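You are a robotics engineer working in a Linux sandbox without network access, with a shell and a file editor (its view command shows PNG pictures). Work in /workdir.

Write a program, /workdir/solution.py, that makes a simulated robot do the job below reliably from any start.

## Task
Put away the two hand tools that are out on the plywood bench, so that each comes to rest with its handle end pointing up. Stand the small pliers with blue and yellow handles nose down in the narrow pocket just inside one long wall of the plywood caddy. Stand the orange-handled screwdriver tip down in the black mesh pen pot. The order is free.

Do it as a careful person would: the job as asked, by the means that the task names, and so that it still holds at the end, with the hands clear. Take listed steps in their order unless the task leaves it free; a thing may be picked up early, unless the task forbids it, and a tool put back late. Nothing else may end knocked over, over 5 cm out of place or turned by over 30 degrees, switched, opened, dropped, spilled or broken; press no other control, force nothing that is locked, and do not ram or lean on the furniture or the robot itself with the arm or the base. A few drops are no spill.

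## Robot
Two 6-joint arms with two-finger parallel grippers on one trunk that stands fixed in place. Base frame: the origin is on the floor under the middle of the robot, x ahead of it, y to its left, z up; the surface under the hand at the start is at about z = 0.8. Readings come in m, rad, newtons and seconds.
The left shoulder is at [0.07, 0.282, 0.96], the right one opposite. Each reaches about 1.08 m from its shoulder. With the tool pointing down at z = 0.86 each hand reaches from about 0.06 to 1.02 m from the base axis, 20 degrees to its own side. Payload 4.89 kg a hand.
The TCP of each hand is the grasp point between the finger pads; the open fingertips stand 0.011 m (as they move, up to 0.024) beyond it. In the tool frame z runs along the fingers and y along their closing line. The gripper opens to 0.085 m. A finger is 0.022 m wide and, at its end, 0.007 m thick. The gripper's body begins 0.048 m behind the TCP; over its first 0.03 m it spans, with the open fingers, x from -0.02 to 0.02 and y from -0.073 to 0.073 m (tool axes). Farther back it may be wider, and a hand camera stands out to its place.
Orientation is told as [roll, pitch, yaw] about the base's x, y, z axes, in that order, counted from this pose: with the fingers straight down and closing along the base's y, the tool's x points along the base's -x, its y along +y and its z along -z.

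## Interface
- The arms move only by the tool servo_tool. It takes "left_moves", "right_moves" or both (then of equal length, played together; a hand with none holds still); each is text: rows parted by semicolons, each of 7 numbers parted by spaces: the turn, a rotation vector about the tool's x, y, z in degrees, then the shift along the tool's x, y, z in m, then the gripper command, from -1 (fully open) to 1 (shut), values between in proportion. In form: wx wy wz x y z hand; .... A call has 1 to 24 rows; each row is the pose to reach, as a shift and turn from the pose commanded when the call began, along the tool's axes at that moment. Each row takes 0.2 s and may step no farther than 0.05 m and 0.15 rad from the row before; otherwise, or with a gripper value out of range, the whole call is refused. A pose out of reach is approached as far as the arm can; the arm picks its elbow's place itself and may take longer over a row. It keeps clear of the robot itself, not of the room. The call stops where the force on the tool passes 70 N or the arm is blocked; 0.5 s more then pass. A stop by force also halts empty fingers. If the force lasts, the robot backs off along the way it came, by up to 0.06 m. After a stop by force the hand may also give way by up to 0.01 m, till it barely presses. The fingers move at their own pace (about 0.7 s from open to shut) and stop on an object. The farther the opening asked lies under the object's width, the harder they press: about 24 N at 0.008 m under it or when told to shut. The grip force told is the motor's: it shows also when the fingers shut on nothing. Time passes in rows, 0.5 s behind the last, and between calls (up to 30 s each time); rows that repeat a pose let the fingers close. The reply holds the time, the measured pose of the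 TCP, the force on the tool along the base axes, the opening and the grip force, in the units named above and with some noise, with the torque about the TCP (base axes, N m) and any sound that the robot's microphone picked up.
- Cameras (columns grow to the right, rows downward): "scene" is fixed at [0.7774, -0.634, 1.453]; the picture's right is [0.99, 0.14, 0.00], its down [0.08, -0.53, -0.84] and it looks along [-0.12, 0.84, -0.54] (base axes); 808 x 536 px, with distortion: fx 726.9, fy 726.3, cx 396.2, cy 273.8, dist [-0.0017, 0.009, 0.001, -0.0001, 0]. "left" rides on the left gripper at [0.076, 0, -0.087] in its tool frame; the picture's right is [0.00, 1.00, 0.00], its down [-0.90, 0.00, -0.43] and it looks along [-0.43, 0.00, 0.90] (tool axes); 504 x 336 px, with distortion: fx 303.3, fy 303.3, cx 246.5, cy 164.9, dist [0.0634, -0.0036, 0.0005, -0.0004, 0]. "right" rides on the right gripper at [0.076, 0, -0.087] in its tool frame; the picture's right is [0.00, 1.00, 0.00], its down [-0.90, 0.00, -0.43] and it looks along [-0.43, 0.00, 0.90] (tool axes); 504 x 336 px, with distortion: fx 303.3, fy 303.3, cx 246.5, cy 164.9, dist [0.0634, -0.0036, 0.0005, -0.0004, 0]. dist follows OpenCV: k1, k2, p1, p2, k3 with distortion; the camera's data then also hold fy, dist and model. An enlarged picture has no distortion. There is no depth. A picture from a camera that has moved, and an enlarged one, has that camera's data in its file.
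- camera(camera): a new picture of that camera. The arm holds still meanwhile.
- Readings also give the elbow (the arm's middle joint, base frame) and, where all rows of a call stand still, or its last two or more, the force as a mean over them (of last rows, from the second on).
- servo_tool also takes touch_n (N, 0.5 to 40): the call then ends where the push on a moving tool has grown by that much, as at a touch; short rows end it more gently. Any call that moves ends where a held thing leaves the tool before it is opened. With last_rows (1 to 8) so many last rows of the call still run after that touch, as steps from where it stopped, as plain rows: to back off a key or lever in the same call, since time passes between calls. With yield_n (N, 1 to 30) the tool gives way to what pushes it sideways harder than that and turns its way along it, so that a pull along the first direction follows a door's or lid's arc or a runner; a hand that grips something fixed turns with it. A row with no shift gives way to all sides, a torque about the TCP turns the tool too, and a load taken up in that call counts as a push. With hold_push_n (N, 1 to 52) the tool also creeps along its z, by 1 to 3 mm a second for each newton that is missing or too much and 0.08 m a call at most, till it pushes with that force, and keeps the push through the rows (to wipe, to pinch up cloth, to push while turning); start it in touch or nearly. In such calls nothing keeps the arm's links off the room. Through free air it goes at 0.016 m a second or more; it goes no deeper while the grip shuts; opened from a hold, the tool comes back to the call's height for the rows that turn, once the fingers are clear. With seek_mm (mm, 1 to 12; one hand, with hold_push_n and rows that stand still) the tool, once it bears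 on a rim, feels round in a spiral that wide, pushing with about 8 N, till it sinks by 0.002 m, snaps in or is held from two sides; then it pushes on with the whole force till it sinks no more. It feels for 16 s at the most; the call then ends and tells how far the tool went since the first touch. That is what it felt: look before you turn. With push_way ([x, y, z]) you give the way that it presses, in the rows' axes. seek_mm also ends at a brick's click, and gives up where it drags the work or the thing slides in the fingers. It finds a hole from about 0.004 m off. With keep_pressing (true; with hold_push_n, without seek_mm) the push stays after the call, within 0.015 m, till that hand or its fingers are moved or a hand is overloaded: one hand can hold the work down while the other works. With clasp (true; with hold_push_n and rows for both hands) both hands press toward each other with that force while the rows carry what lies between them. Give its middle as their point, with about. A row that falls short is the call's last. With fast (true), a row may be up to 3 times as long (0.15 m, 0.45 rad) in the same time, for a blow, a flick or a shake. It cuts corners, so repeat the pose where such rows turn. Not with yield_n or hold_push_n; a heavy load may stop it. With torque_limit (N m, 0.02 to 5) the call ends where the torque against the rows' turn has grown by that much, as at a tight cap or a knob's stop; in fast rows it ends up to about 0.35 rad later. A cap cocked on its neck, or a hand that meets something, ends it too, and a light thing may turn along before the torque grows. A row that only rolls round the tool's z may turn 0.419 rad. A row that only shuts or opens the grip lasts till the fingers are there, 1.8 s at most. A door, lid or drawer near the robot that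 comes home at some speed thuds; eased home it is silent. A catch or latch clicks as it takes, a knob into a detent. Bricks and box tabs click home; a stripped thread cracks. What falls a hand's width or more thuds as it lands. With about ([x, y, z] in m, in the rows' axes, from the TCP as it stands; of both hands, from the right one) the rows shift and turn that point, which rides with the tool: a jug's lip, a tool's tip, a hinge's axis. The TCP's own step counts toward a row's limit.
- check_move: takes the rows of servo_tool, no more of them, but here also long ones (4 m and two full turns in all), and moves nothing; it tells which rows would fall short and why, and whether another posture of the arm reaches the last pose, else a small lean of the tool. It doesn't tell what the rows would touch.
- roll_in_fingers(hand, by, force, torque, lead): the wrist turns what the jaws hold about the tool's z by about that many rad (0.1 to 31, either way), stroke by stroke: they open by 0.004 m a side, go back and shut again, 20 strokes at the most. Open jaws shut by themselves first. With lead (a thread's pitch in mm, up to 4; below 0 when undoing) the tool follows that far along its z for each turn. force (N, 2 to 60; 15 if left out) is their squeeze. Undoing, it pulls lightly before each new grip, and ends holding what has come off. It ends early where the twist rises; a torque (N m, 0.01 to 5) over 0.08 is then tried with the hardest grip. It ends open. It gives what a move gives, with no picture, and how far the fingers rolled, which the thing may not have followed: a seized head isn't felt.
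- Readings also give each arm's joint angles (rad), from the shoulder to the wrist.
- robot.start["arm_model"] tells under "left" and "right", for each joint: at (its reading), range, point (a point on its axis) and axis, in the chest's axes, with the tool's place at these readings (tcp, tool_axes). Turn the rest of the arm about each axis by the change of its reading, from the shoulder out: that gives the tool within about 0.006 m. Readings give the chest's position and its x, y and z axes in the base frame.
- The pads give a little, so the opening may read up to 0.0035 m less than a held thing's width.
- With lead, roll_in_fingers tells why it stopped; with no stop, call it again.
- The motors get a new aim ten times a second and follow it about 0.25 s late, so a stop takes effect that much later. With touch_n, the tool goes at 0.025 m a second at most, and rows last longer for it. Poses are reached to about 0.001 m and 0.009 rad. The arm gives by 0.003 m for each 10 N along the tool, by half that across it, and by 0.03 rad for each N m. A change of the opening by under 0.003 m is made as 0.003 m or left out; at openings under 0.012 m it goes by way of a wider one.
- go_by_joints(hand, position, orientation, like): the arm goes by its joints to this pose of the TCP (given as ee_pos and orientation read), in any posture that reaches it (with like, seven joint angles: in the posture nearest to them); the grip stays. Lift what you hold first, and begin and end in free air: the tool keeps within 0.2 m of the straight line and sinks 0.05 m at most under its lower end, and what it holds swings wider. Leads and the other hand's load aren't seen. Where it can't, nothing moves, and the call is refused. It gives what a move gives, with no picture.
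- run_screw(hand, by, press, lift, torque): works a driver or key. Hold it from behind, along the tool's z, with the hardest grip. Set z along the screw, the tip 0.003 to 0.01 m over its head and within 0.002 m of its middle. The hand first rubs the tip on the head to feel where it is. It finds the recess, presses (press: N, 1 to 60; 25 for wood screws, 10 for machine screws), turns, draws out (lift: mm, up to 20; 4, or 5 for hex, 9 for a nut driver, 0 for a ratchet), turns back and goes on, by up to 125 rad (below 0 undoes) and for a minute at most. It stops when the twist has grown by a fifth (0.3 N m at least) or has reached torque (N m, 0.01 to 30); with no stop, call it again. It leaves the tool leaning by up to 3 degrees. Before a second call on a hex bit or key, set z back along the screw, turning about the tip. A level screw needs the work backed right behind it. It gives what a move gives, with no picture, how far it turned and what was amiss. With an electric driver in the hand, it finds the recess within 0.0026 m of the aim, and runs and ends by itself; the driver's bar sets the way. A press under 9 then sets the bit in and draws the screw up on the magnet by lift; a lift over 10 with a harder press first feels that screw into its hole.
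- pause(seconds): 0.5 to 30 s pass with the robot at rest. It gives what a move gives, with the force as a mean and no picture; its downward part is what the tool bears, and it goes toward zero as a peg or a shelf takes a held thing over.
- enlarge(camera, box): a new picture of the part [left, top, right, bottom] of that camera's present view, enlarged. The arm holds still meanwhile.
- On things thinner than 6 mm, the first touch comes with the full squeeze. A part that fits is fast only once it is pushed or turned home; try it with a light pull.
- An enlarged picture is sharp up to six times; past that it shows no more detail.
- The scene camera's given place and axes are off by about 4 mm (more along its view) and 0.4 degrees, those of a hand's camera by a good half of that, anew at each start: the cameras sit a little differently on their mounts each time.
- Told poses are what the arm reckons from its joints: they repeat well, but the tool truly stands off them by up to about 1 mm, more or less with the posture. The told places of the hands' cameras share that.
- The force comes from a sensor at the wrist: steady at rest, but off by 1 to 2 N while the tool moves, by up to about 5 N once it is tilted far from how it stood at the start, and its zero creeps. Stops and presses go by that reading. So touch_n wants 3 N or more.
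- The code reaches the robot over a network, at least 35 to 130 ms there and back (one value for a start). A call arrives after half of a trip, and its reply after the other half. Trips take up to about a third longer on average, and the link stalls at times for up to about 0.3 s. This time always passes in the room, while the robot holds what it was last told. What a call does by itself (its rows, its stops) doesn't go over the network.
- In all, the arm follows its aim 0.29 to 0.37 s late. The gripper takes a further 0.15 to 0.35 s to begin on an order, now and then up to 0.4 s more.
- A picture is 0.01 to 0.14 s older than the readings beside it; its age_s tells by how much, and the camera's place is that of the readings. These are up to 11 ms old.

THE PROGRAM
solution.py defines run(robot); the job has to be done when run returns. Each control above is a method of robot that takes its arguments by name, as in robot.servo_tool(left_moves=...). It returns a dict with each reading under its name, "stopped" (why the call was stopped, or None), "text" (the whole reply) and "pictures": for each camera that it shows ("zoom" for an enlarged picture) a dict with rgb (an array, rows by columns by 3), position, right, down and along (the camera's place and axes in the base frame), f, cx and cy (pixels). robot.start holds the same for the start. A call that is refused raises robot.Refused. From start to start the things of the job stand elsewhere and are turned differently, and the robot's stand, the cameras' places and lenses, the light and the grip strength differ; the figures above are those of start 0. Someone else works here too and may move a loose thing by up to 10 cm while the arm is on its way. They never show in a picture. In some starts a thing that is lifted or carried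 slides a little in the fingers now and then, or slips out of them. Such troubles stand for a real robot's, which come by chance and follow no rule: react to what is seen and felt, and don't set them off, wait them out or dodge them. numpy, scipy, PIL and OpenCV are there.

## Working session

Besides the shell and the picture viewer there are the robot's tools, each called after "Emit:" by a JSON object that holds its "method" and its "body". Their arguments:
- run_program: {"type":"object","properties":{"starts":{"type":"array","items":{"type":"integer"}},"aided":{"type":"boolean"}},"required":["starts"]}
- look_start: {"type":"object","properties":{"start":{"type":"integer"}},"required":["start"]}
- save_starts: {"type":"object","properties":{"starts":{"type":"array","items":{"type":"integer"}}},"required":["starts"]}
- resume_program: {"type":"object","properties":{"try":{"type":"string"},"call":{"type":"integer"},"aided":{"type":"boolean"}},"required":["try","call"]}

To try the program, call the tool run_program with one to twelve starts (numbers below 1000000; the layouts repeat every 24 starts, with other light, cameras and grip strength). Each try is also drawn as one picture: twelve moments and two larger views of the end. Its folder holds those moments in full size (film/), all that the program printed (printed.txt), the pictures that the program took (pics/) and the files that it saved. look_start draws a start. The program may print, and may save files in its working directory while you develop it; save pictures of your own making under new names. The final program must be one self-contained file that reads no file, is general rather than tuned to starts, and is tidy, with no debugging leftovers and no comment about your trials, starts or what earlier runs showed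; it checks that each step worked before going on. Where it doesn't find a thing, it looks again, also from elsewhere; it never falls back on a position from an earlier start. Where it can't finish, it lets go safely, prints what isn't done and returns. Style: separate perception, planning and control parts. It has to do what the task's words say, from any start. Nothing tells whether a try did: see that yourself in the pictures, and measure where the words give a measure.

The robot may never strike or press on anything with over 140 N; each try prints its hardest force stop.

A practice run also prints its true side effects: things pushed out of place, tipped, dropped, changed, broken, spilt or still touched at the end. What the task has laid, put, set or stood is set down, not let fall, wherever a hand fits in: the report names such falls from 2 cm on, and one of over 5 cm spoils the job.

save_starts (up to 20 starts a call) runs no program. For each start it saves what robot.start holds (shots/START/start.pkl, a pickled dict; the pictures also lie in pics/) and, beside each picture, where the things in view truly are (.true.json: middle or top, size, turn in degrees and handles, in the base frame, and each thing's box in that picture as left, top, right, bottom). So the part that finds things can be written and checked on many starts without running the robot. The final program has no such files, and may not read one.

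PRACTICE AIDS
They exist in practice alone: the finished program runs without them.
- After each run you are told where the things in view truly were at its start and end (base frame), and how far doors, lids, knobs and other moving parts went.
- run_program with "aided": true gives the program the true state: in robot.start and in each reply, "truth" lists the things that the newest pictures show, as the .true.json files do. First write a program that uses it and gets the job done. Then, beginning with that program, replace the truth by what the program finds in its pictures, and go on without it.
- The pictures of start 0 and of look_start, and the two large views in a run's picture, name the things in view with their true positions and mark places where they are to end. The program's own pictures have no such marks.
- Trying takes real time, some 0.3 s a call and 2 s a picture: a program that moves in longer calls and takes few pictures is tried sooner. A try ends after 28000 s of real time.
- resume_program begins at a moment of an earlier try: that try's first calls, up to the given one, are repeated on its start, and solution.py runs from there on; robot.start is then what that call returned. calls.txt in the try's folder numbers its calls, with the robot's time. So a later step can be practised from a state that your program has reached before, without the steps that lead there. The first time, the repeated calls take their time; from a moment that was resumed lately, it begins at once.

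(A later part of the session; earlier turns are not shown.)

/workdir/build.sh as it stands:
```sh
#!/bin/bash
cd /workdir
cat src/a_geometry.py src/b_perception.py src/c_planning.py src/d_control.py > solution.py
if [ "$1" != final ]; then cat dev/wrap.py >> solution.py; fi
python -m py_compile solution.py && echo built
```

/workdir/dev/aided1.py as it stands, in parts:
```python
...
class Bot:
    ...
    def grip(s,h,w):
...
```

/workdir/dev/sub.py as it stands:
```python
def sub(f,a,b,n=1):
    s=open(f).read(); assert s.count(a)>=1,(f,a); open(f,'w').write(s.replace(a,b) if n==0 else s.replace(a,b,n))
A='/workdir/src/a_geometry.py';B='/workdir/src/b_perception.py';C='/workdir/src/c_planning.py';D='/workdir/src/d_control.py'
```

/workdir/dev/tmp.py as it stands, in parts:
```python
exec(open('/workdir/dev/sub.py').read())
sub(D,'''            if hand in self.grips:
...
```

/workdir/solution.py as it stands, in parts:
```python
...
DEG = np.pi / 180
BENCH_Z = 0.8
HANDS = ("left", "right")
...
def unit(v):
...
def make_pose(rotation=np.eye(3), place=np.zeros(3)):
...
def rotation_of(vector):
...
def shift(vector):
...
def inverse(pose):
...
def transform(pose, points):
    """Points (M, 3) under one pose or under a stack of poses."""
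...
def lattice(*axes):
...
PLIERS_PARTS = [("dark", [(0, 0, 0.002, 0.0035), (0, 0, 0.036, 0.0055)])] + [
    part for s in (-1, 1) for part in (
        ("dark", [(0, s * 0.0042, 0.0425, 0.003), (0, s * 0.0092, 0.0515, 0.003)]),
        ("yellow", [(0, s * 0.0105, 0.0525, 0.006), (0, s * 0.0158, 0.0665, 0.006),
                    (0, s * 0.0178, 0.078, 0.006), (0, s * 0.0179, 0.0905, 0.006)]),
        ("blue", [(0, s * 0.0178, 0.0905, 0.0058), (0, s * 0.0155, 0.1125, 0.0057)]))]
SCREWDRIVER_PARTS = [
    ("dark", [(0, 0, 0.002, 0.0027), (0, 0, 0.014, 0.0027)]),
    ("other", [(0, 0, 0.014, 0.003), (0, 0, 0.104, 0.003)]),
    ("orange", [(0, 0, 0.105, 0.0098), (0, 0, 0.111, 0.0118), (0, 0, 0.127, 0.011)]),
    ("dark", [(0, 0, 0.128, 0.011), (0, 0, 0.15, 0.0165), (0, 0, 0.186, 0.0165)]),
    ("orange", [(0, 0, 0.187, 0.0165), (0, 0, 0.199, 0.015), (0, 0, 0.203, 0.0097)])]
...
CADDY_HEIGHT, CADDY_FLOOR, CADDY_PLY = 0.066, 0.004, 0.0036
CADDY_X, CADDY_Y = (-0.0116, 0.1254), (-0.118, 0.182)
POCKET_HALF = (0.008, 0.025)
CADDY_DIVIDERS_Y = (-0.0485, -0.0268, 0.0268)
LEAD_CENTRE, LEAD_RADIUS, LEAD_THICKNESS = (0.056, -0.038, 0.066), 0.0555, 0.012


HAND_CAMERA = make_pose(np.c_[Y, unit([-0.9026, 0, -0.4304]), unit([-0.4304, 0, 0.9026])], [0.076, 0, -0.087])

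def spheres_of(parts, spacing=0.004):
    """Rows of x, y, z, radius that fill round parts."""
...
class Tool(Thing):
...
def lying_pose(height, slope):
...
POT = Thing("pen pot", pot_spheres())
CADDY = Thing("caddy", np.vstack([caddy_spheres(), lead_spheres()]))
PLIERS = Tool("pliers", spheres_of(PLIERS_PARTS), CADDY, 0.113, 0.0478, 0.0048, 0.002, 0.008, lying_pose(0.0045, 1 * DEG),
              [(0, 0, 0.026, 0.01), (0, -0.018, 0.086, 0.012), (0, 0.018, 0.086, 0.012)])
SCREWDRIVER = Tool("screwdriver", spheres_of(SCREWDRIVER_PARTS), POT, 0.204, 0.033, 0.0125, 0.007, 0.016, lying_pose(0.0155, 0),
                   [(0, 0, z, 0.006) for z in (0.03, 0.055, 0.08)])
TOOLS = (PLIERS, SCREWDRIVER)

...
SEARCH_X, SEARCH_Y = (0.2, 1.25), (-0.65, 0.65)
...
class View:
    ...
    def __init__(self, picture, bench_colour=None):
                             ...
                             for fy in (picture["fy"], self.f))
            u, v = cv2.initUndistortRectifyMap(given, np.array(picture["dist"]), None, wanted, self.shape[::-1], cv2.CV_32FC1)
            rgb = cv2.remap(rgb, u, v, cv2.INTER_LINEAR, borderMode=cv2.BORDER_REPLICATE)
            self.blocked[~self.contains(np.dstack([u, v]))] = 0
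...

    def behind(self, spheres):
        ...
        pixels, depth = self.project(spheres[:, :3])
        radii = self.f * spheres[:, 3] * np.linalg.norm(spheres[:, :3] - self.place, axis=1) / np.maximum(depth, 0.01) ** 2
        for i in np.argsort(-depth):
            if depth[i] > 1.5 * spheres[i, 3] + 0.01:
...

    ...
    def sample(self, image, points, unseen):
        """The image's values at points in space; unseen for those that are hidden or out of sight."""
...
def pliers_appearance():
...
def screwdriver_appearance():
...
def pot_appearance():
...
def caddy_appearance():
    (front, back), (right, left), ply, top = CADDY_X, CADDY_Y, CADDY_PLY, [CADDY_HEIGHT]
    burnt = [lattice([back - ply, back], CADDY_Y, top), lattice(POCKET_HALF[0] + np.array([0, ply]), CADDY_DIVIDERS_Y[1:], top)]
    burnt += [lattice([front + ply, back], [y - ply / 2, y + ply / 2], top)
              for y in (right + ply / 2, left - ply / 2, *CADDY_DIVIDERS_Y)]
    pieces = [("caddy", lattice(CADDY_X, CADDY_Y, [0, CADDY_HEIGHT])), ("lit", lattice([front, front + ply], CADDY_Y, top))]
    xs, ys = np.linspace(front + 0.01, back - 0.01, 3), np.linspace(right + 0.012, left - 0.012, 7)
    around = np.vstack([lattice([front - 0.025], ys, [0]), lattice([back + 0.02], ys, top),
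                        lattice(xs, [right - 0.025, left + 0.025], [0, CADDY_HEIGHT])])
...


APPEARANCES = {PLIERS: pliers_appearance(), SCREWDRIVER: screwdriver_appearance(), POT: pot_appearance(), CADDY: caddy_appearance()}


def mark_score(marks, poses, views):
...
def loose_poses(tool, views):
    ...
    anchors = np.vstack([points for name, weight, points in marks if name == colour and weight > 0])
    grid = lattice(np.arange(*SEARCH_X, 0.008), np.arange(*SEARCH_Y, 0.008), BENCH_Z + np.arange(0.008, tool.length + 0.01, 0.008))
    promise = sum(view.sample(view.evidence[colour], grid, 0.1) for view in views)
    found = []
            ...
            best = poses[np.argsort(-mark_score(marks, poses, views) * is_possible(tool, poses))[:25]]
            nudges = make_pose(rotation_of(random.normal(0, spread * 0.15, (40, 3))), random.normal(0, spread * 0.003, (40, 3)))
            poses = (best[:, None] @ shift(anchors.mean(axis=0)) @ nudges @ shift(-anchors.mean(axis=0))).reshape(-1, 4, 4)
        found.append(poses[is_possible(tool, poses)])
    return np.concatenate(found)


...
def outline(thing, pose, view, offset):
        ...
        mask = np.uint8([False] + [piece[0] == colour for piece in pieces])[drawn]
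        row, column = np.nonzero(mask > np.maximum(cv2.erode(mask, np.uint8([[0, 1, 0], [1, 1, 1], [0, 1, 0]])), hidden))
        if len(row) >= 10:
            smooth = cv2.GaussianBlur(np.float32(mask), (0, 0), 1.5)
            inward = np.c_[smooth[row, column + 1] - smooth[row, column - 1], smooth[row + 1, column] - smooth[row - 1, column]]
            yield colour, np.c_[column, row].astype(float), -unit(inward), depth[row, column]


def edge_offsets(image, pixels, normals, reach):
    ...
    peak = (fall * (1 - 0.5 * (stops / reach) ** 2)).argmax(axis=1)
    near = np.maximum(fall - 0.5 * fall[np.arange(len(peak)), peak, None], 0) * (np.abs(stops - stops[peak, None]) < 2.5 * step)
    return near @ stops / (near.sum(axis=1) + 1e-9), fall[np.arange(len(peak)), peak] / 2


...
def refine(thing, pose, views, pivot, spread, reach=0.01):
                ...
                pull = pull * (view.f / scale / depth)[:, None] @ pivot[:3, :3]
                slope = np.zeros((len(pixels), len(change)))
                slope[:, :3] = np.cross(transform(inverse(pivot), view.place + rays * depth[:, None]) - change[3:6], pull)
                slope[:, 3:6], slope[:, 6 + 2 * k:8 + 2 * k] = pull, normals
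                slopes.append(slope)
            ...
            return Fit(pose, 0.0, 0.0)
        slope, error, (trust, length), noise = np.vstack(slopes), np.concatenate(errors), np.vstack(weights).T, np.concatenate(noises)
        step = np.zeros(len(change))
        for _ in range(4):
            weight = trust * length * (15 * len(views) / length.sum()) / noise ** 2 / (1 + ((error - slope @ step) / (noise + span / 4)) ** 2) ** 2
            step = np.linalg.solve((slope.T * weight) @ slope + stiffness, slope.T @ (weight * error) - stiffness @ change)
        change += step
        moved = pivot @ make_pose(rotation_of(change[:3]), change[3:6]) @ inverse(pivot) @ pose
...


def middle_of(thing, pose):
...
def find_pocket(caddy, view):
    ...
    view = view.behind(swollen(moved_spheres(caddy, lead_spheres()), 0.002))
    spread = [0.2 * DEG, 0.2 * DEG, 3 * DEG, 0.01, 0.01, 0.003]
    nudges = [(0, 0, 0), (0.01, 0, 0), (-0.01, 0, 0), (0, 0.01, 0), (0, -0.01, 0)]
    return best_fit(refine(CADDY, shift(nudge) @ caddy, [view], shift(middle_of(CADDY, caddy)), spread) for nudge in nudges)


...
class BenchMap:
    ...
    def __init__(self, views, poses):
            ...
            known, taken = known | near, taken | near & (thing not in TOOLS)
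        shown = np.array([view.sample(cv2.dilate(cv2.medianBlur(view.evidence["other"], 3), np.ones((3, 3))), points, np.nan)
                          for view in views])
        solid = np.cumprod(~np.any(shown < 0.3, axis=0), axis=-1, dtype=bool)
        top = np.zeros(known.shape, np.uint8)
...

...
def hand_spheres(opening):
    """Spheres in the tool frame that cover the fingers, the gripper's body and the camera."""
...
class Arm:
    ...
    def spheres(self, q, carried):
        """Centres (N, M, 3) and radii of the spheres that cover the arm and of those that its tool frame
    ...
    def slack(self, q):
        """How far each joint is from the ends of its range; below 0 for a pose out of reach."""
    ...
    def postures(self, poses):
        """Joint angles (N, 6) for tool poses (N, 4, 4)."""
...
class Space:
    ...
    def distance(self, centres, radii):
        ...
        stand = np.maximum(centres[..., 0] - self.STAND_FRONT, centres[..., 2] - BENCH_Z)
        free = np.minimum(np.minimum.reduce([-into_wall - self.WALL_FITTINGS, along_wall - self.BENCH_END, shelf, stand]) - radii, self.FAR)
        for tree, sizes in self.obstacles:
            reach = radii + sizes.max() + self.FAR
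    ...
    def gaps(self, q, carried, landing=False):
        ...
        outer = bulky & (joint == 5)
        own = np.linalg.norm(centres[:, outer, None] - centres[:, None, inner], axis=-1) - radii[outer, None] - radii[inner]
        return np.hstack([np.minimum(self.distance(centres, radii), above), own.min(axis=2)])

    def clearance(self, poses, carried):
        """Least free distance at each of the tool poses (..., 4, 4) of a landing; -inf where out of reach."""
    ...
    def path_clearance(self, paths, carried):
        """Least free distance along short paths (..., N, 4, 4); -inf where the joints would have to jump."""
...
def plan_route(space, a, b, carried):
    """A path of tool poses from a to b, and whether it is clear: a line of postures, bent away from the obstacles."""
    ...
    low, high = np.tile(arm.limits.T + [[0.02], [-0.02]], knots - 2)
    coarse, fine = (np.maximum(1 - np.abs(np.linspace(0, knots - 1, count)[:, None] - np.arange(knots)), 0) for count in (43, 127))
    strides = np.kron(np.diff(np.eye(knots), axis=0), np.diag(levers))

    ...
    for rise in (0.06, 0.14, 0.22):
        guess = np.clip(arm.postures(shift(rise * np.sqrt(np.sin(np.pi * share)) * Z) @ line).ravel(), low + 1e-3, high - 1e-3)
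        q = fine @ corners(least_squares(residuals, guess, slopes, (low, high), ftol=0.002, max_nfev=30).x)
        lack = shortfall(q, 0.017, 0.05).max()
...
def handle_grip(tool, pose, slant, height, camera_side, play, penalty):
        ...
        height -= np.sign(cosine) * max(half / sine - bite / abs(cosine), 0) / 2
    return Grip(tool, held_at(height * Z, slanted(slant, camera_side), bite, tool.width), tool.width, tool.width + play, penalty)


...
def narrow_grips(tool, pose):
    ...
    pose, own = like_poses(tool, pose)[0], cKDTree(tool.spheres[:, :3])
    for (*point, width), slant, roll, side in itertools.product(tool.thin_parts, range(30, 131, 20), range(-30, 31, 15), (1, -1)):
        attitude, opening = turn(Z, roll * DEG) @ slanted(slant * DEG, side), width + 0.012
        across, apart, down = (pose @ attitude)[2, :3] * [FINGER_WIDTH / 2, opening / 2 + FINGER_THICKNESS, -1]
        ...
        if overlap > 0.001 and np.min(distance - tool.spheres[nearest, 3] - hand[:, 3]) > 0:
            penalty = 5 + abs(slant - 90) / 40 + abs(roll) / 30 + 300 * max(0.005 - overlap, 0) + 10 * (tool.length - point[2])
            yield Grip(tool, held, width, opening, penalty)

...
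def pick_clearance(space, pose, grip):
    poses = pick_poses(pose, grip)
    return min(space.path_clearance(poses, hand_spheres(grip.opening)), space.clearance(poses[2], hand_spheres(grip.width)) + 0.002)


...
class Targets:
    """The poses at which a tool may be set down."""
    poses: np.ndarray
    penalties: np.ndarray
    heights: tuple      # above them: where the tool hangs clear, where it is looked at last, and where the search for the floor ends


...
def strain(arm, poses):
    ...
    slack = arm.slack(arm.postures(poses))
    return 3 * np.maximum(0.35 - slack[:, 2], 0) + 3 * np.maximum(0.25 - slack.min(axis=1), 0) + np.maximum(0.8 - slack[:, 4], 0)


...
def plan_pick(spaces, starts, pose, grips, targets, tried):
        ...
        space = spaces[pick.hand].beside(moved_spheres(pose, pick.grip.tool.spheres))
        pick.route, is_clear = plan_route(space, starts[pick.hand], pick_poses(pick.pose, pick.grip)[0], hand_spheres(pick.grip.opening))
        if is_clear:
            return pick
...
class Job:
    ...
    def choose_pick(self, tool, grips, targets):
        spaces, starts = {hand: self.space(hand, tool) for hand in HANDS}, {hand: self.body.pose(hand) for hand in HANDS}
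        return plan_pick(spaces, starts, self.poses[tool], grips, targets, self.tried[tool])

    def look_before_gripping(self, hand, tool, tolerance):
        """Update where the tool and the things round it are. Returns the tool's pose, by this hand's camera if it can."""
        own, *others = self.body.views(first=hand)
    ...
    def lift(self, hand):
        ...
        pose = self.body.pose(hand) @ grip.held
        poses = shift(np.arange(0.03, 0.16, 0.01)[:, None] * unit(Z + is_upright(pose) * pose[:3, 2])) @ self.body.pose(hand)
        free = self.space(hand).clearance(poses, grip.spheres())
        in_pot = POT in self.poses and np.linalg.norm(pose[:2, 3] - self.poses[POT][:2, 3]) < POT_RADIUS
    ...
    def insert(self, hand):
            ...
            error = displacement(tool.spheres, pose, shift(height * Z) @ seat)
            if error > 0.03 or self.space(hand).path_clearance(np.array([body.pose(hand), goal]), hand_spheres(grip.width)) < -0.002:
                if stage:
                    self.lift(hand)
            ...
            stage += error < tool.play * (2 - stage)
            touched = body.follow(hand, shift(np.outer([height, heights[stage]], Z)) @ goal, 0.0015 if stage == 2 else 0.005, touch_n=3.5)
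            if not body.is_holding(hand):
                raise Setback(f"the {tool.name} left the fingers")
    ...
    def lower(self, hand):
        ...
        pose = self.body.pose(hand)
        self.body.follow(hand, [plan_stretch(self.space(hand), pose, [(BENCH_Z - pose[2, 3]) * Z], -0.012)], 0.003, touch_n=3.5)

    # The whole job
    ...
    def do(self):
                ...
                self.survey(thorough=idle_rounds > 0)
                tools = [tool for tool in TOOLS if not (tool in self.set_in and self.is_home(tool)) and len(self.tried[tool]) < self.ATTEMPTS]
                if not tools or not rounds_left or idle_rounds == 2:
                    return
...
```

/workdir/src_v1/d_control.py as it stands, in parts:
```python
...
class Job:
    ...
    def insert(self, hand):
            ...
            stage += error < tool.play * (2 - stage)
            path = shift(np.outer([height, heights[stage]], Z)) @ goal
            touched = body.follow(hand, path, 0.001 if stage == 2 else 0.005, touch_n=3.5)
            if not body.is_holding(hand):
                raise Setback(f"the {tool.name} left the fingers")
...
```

```bash
cd /workdir && cat > /tmp/tidy.py <<'E'
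exec(open('/workdir/dev/sub.py').read())
sub(A,'''PLIERS = Tool("pliers", spheres_of(PLIERS_PARTS), CADDY, 0.113, 0.0478, 0.0048, 0.002, 0.008, lying_pose(0.0045, 1 * DEG),
              [(0, 0, 0.026, 0.01), (0, -0.018, 0.086, 0.012), (0, 0.018, 0.086, 0.012)])
SCREWDRIVER = Tool("screwdriver", spheres_of(SCREWDRIVER_PARTS), POT, 0.204, 0.033, 0.0125, 0.007, 0.016, lying_pose(0.0155, 0),
                   [(0, 0, z, 0.006) for z in (0.03, 0.055, 0.08)])
''','''PLIERS = Tool("pliers", spheres_of(PLIERS_PARTS), home=CADDY, length=0.113, width=0.0478,
              depth=0.0048, play=0.002, release=0.008, lying=lying_pose(0.0045, 1 * DEG),
              thin_parts=[(0, 0, 0.026, 0.01), (0, -0.018, 0.086, 0.012), (0, 0.018, 0.086, 0.012)])
SCREWDRIVER = Tool("screwdriver", spheres_of(SCREWDRIVER_PARTS), home=POT, length=0.204, width=0.033,
                   depth=0.0125, play=0.007, release=0.016, lying=lying_pose(0.0155, 0),
                   thin_parts=[(0, 0, z, 0.006) for z in (0.03, 0.055, 0.08)])
''')
sub(A,'''LEAD_CENTRE, LEAD_RADIUS, LEAD_THICKNESS = (0.056, -0.038, 0.066), 0.0555, 0.012


HAND_CAMERA''','''LEAD_CENTRE, LEAD_RADIUS, LEAD_THICKNESS = (0.056, -0.038, 0.066), 0.0555, 0.012

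# A hand's camera in the tool frame, with z along its view.
HAND_CAMERA''')
sub(B,'''            u, v = cv2.initUndistortRectifyMap(given, np.array(picture["dist"]), None, wanted, self.shape[::-1], cv2.CV_32FC1)
''','''            distortion = np.array(picture["dist"])
            u, v = cv2.initUndistortRectifyMap(given, distortion, None, wanted, self.shape[::-1], cv2.CV_32FC1)
''')
sub(B,'''        radii = self.f * spheres[:, 3] * np.linalg.norm(spheres[:, :3] - self.place, axis=1) / np.maximum(depth, 0.01) ** 2
''','''        distance = np.linalg.norm(spheres[:, :3] - self.place, axis=1)
        radii = self.f * spheres[:, 3] * distance / np.maximum(depth, 0.01) ** 2
''')
sub(B,'''    burnt = [lattice([back - ply, back], CADDY_Y, top), lattice(POCKET_HALF[0] + np.array([0, ply]), CADDY_DIVIDERS_Y[1:], top)]
''','''    burnt = [lattice([back - ply, back], CADDY_Y, top),
             lattice(POCKET_HALF[0] + np.array([0, ply]), CADDY_DIVIDERS_Y[1:], top)]
''')
sub(B,'''[0, CADDY_HEIGHT])), ("lit", lattice([front, front + ply], CADDY_Y, top))]
''','''[0, CADDY_HEIGHT])),
              ("lit", lattice([front, front + ply], CADDY_Y, top))]
''')
sub(B,'''APPEARANCES = {PLIERS: pliers_appearance(), SCREWDRIVER: screwdriver_appearance(), POT: pot_appearance(), CADDY: caddy_appearance()}
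''','''APPEARANCES = {PLIERS: pliers_appearance(), SCREWDRIVER: screwdriver_appearance(),
               POT: pot_appearance(), CADDY: caddy_appearance()}
''')
sub(B,'''    grid = lattice(np.arange(*SEARCH_X, 0.008), np.arange(*SEARCH_Y, 0.008), BENCH_Z + np.arange(0.008, tool.length + 0.01, 0.008))
''','''    heights = BENCH_Z + np.arange(0.008, tool.length + 0.01, 0.008)
    grid = lattice(np.arange(*SEARCH_X, 0.008), np.arange(*SEARCH_Y, 0.008), heights)
''')
sub(B,'''            nudges = make_pose(rotation_of(random.normal(0, spread * 0.15, (40, 3))), random.normal(0, spread * 0.003, (40, 3)))
            poses = (best[:, None] @ shift(anchors.mean(axis=0)) @ nudges @ shift(-anchors.mean(axis=0))).reshape(-1, 4, 4)
''','''            turns, shifts = (random.normal(0, spread * size, (40, 3)) for size in (0.15, 0.003))
            nudges, pivot = make_pose(rotation_of(turns), shifts), anchors.mean(axis=0)
            poses = (best[:, None] @ shift(pivot) @ nudges @ shift(-pivot)).reshape(-1, 4, 4)
''')
sub(B,'''        row, column = np.nonzero(mask > np.maximum(cv2.erode(mask, np.uint8([[0, 1, 0], [1, 1, 1], [0, 1, 0]])), hidden))
''','''        inner = cv2.erode(mask, np.uint8([[0, 1, 0], [1, 1, 1], [0, 1, 0]]))
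        row, column = np.nonzero(mask > np.maximum(inner, hidden))
''')
sub(B,'''smooth[row, column - 1], smooth[row + 1, column]''','''smooth[row, column - 1],
                           smooth[row + 1, column]''')
sub(B,'''    near = np.maximum(fall - 0.5 * fall[np.arange(len(peak)), peak, None], 0) * (np.abs(stops - stops[peak, None]) < 2.5 * step)
    return near @ stops / (near.sum(axis=1) + 1e-9), fall[np.arange(len(peak)), peak] / 2
''','''    steepest = fall[np.arange(len(peak)), peak]
    near = np.maximum(fall - 0.5 * steepest[:, None], 0) * (np.abs(stops - stops[peak, None]) < 2.5 * step)
    return near @ stops / (near.sum(axis=1) + 1e-9), steepest / 2
''')
sub(B,'''                slope = np.zeros((len(pixels), len(change)))
                slope[:, :3] = np.cross(transform(inverse(pivot), view.place + rays * depth[:, None]) - change[3:6], pull)
''','''                levers = transform(inverse(pivot), view.place + rays * depth[:, None]) - change[3:6]
                slope = np.zeros((len(pixels), len(change)))
                slope[:, :3] = np.cross(levers, pull)
''')
sub(B,'''        slope, error, (trust, length), noise = np.vstack(slopes), np.concatenate(errors), np.vstack(weights).T, np.concatenate(noises)
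        step = np.zeros(len(change))
        for _ in range(4):
            weight = trust * length * (15 * len(views) / length.sum()) / noise ** 2 / (1 + ((error - slope @ step) / (noise + span / 4)) ** 2) ** 2
            step = np.linalg.solve((slope.T * weight) @ slope + stiffness, slope.T @ (weight * error) - stiffness @ change)
''','''        slope, error, noise = np.vstack(slopes), np.concatenate(errors), np.concatenate(noises)
        (trust, length), step = np.vstack(weights).T, np.zeros(len(change))
        for _ in range(4):
            misfit = (error - slope @ step) / (noise + span / 4)
            weight = trust * length * (15 * len(views) / length.sum()) / noise ** 2 / (1 + misfit ** 2) ** 2
            step = np.linalg.solve((slope.T * weight) @ slope + stiffness,
                                   slope.T @ (weight * error) - stiffness @ change)
''')
sub(B,'''    spread = [0.2 * DEG, 0.2 * DEG, 3 * DEG, 0.01, 0.01, 0.003]
''','''    pivot, spread = shift(middle_of(CADDY, caddy)), [0.2 * DEG, 0.2 * DEG, 3 * DEG, 0.01, 0.01, 0.003]
''')
sub(B,'''[view], shift(middle_of(CADDY, caddy)), spread) for nudge''','''[view], pivot, spread) for nudge''')
sub(B,'''        shown = np.array([view.sample(cv2.dilate(cv2.medianBlur(view.evidence["other"], 3), np.ones((3, 3))), points, np.nan)
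                          for view in views])
''','''        strange = [cv2.dilate(cv2.medianBlur(view.evidence["other"], 3), np.ones((3, 3))) for view in views]
        shown = np.array([view.sample(image, points, np.nan) for view, image in zip(views, strange)])
''')
sub(C,'''        free = np.minimum(np.minimum.reduce([-into_wall - self.WALL_FITTINGS, along_wall - self.BENCH_END, shelf, stand]) - radii, self.FAR)
''','''        room = np.minimum.reduce([-into_wall - self.WALL_FITTINGS, along_wall - self.BENCH_END, shelf, stand])
        free = np.minimum(room - radii, self.FAR)
''')
sub(C,'''        own = np.linalg.norm(centres[:, outer, None] - centres[:, None, inner], axis=-1) - radii[outer, None] - radii[inner]
''','''        apart = np.linalg.norm(centres[:, outer, None] - centres[:, None, inner], axis=-1)
        own = apart - radii[outer, None] - radii[inner]
''')
sub(C,'''np.arange(knots)), 0) for count in (43, 127))''','''np.arange(knots)), 0)
                    for count in (43, 127))''')
sub(C,'''        guess = np.clip(arm.postures(shift(rise * np.sqrt(np.sin(np.pi * share)) * Z) @ line).ravel(), low + 1e-3, high - 1e-3)
''','''        arch = shift(rise * np.sqrt(np.sin(np.pi * share)) * Z) @ line
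        guess = np.clip(arm.postures(arch).ravel(), low + 1e-3, high - 1e-3)
''')
sub(C,'''    return Grip(tool, held_at(height * Z, slanted(slant, camera_side), bite, tool.width), tool.width, tool.width + play, penalty)
''','''    held = held_at(height * Z, slanted(slant, camera_side), bite, tool.width)
    return Grip(tool, held, tool.width, tool.width + play, penalty)
''')
sub(C,'''    for (*point, width), slant, roll, side in itertools.product(tool.thin_parts, range(30, 131, 20), range(-30, 31, 15), (1, -1)):
''','''    options = itertools.product(tool.thin_parts, range(30, 131, 20), range(-30, 31, 15), (1, -1))
    for (*point, width), slant, roll, side in options:
''')
sub(C,'''            penalty = 5 + abs(slant - 90) / 40 + abs(roll) / 30 + 300 * max(0.005 - overlap, 0) + 10 * (tool.length - point[2])
''','''            penalty = (5 + abs(slant - 90) / 40 + abs(roll) / 30
                       + 300 * max(0.005 - overlap, 0) + 10 * (tool.length - point[2]))
''')
sub(C,'''hand_spheres(grip.opening)), space.clearance(poses[2]''','''hand_spheres(grip.opening)),
               space.clearance(poses[2]''')
sub(C,'''    """The poses at which a tool may be set down."""
    poses: np.ndarray
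    penalties: np.ndarray
    heights: tuple      # above them: where the tool hangs clear, where it is looked at last, and where the search for the floor ends
''','''    """The poses at which a tool may be set down, and three heights above them: where the tool hangs clear,
    where it is looked at last, and where the search for the floor ends."""
    poses: np.ndarray
    penalties: np.ndarray
    heights: tuple
''')
sub(C,'''    return 3 * np.maximum(0.35 - slack[:, 2], 0) + 3 * np.maximum(0.25 - slack.min(axis=1), 0) + np.maximum(0.8 - slack[:, 4], 0)
''','''    elbow, wrist, least = slack[:, 2], slack[:, 4], slack.min(axis=1)
    return 3 * np.maximum(0.35 - elbow, 0) + 3 * np.maximum(0.25 - least, 0) + np.maximum(0.8 - wrist, 0)
''')
sub(C,'''        pick.route, is_clear = plan_route(space, starts[pick.hand], pick_poses(pick.pose, pick.grip)[0], hand_spheres(pick.grip.opening))
''','''        before = pick_poses(pick.pose, pick.grip)[0]
        pick.route, is_clear = plan_route(space, starts[pick.hand], before, hand_spheres(pick.grip.opening))
''')
sub(D,'''        spaces, starts = {hand: self.space(hand, tool) for hand in HANDS}, {hand: self.body.pose(hand) for hand in HANDS}
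''','''        spaces = {hand: self.space(hand, tool) for hand in HANDS}
        starts = {hand: self.body.pose(hand) for hand in HANDS}
''')
sub(D,'''"""Update where the tool and the things round it are. Returns the tool's pose, by this hand's camera if it can."""''',
'''"""Update where the tool and the things round it are. Returns the tool's pose, preferring this hand's camera."""''')
sub(D,'''        poses = shift(np.arange(0.03, 0.16, 0.01)[:, None] * unit(Z + is_upright(pose) * pose[:3, 2])) @ self.body.pose(hand)
''','''        way = unit(Z + is_upright(pose) * pose[:3, 2])
        poses = shift(np.arange(0.03, 0.16, 0.01)[:, None] * way) @ self.body.pose(hand)
''')
sub(D,'''            if error > 0.03 or self.space(hand).path_clearance(np.array([body.pose(hand), goal]), hand_spheres(grip.width)) < -0.002:
''','''            free = self.space(hand).path_clearance(np.array([body.pose(hand), goal]), hand_spheres(grip.width))
            if error > 0.03 or free < -0.002:
''')
sub(D,'''            touched = body.follow(hand, shift(np.outer([height, heights[stage]], Z)) @ goal, 0.0015 if stage == 2 else 0.005, touch_n=3.5)
''','''            path = shift(np.outer([height, heights[stage]], Z)) @ goal
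            touched = body.follow(hand, path, 0.0015 if stage == 2 else 0.005, touch_n=3.5)
''')
sub(D,'''        self.body.follow(hand, [plan_stretch(self.space(hand), pose, [(BENCH_Z - pose[2, 3]) * Z], -0.012)], 0.003, touch_n=3.5)
''','''        lowest = plan_stretch(self.space(hand), pose, [(BENCH_Z - pose[2, 3]) * Z], -0.012)
        self.body.follow(hand, [lowest], 0.003, touch_n=3.5)
''')
sub(D,'''                tools = [tool for tool in TOOLS if not (tool in self.set_in and self.is_home(tool)) and len(self.tried[tool]) < self.ATTEMPTS]
''','''                done = {tool for tool in self.set_in if self.is_home(tool)}
                tools = [tool for tool in TOOLS if tool not in done and len(self.tried[tool]) < self.ATTEMPTS]
''')
E
python /tmp/tidy.py && ./build.sh final && awk 'length>120{print NR": "$0}' solution.py; ls dev; grep -l _REPLAY dev/*; cat dev/rec.py
```

```text
built
aided1.py
base.py
check.py
ex1.py
ex2.py
ex3.py
ex4.py
lg.sh
lg2.sh
load.py
m1.png
m2.png
mont.py
moves.py
rec.py
rect.py
snaps.py
states
sub.py
t1.py
t2.py
t3.py
t4.py
t5.py
t6.py
t7.py
t8.py
t9.py
t9b.py
t_caddy.py
t_close.py
t_clutter.py
t_col.py
t_dbg.py
t_ev.py
t_find.py
t_fitmodel.py
t_kin.py
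t_plan.py
t_view.py
tmp.py
truth.py
vis.py
wrap.py
dev/wrap.py
exec(open('/workdir/dev/load.py').read())
exec(open('/workdir/dev/vis.py').read())
class Fake:
    Refused=ValueError
    def __init__(s,start): s.start=start
class Rec:
    def __init__(s,name):
        s.R=pickle.load(open(f'/workdir/runs/{name}/rec.pkl','rb'));s.start=s.R[0][2]
        s.arms={h:Arm(s.start,h) for h in HANDS};s.bench={}
        for i,(n,k,r) in enumerate(s.R):
            if n=='camera' and k['camera'] not in s.bench: s.bench[k['camera']]=View(r['pictures'][k['camera']]).bench_colour
    def readings(s,i):
        while 'left_ee_pos' not in s.R[i][2]: i-=1
        return s.R[i][2]
    def view(s,i):
        n,k,r=s.R[i];c=k['camera'];v=mkview(r['pictures'][c],s.arms,s.readings(i),s.bench[c]);v.cam=c;v.i=i;return v
    def cams(s,a,b): return [i for i in range(a,min(b+1,len(s.R))) if s.R[i][0]=='camera']
    def truth(s,a,b=None):
        T={}
        for i in range(a,(b or a)+1):
            t=s.R[i][2].get('truth')
            if t: T.update(true_things(t['things'] if isinstance(t,dict) else t))
        return T
    def job(s,i):
        j=Job(Fake(s.start));j.body.readings=s.readings(i);return j
    def surveys(s):
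        """lists of picture numbers of the surveys"""
        out=[];cam=lambda i:s.R[i][1].get('camera') if 0<=i<len(s.R) else None
        park=viewing_pose(s.arms['left'],VIEWPOINTS[0])
        for i in range(len(s.R)):
            if cam(i)=='scene' and all(abs(abs(s.readings(i)[h+'_ee_pos'][1])-park[1,3])<0.01 and s.readings(i)[h+'_ee_pos'][2]>1.19 for h in HANDS):
                L=[i,i-2,i-1] if cam(i-1)=='right' else [i]
                for j in range(i+1,len(s.R)):
                    if cam(j)=='scene' or (cam(j) and read_pose(s.readings(j),cam(j))[2,3]<1.1) or len(L)==7: break
                    if cam(j) and len(L)>=5 and s.readings(j)[cam(j)+'_ee_pos'][2]>1.19: break
                    if cam(j): L.append(j)
                out.append(L)
        return out
def topview(job,extra=(),name='dev/m1.png',size=900):
    im=np.full((size,size,3),255,np.uint8);k=size/1.1
    def px(p): return int((0.55-p[1])*k),int((1.25-p[0])*k)
    for sp in job.bench.clutter[np.argsort(job.bench.clutter[:,2])]:
        c=int(np.clip((sp[2]-0.8)/0.1,0,1)*255);cv2.circle(im,px(sp),int(sp[3]*k),(255-c,100,c),-1)
    for t,p in job.poses.items():
        for sp in moved_spheres(p,t.spheres): cv2.circle(im,px(sp),max(1,int(sp[3]*k)),(0,120,0),-1)
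    for S in extra:
        for sp in S: cv2.circle(im,px(sp),max(1,int(sp[3]*k)),(0,0,0),1)
    if name: cv2.imwrite('/workdir/'+name,im)
    return im
def ev(v,c=None):
    e=v.evidence
    if c: return np.uint8(255*np.dstack([e[c]]*3))
    return np.uint8(255*np.clip(np.dstack([e['blue']+0.4*e['dark'],e['yellow']+0.4*e['dark'],np.maximum(e['orange'],e['yellow'])+0.4*e['dark']]),0,1))
def crop(v,point,half,items=(),size=220,gain=1.2,evid=None,text=''):
    px,d=v.project(np.array([point]));k=v.f*half/max(d[0],0.05);s=size/(2*k)
    M=np.array([[s,0,size/2-s*px[0,0]],[0,s,size/2-s*px[0,1]]])
    im=np.uint8(np.clip(v.rgb[...,::-1]*gain,0,255)) if evid is None else ev(v,evid or None)
    im=cv2.warpAffine(im,M,(size,size),flags=cv2.INTER_CUBIC)
    for thing,pose in items:
        for colour,p,n,dd in outline(thing,pose,v,np.zeros(2)):
            for q in (p+0.5*n)*s+M[:,2]: cv2.circle(im,(int(q[0]),int(q[1])),0,(0,255,0) if colour in('dark','caddy') else (0,0,255) if colour in ('blue','lit') else (255,0,255),-1)
    cv2.putText(im,text,(3,12),0,0.4,(0,0,255),1)
    return imgrep: dev/states: Is a directory
```

```bash
cd /workdir && cat > dev/replay.py <<'E'
import sys,pickle,importlib.util,numpy as np
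spec=importlib.util.spec_from_file_location('sol','/workdir/solution.py');m=importlib.util.module_from_spec(spec);sys.modules['sol']=m;spec.loader.exec_module(m)
R=pickle.load(open(f'/workdir/runs/{sys.argv[1]}/rec.pkl','rb'))
class Ref(Exception): pass
class Rb:
    Refused=Ref
    def __init__(s): s.start={k:v for k,v in R[0][2].items() if k!='truth'};s.i=0;s.worst=0
    def __getattr__(s,n):
        def f(**k):
            s.i+=1;n0,k0,r=R[s.i]
            assert n==n0 and set(k)==set(k0),(s.i,n,n0)
            for a in k:
                if a.endswith('_moves'):
                    p=lambda t:np.array([[float(x) for x in row.split()] for row in t.split(';')])
                    s.worst=max(s.worst,np.abs(p(k[a])-p(k0[a])).max())
                else: assert k[a]==k0[a]
            return {k:v for k,v in r.items() if k!='truth'}
        return f
rb=Rb();m.run(rb);print(sys.argv[1],'calls',rb.i,'of',len(R)-1,'worst diff',rb.worst)
E
nproc; (python dev/replay.py 020_start77 & python dev/replay.py 020_start71 & python dev/replay.py 020_start80 & wait) 2>&1 | tail -30
```

```text
2
Done: the pliers in the caddy.
Done: the screwdriver in the pen pot.
020_start71 calls 94 of 94 worst diff 0
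the screwdriver is not where it was seen before
the right hand's move ended early: stopped in row 6 (right hand): the held thing left the tool; the commanded pose is now the measured one
Done: the pliers in the caddy.
Done: the screwdriver in the pen pot.
020_start80 calls 140 of 140 worst diff 0
no clear way to carry the pliers
the pliers is not where it was seen before
the right hand's move ended early: stopped in row 6 (right hand): the held thing left the tool; the commanded pose is now the measured one
the right hand's move ended early: stopped in row 6 (right hand): the held thing left the tool; the commanded pose is now the measured one
the left hand's move ended early: stopped in row 6 (left hand): the held thing left the tool; the commanded pose is now the measured one
the right hand's move ended early: it fell short of its goal
Done: the pliers in the caddy.
Done: the screwdriver in the pen pot.
020_start77 calls 351 of 351 worst diff 0.029770000000000074
```

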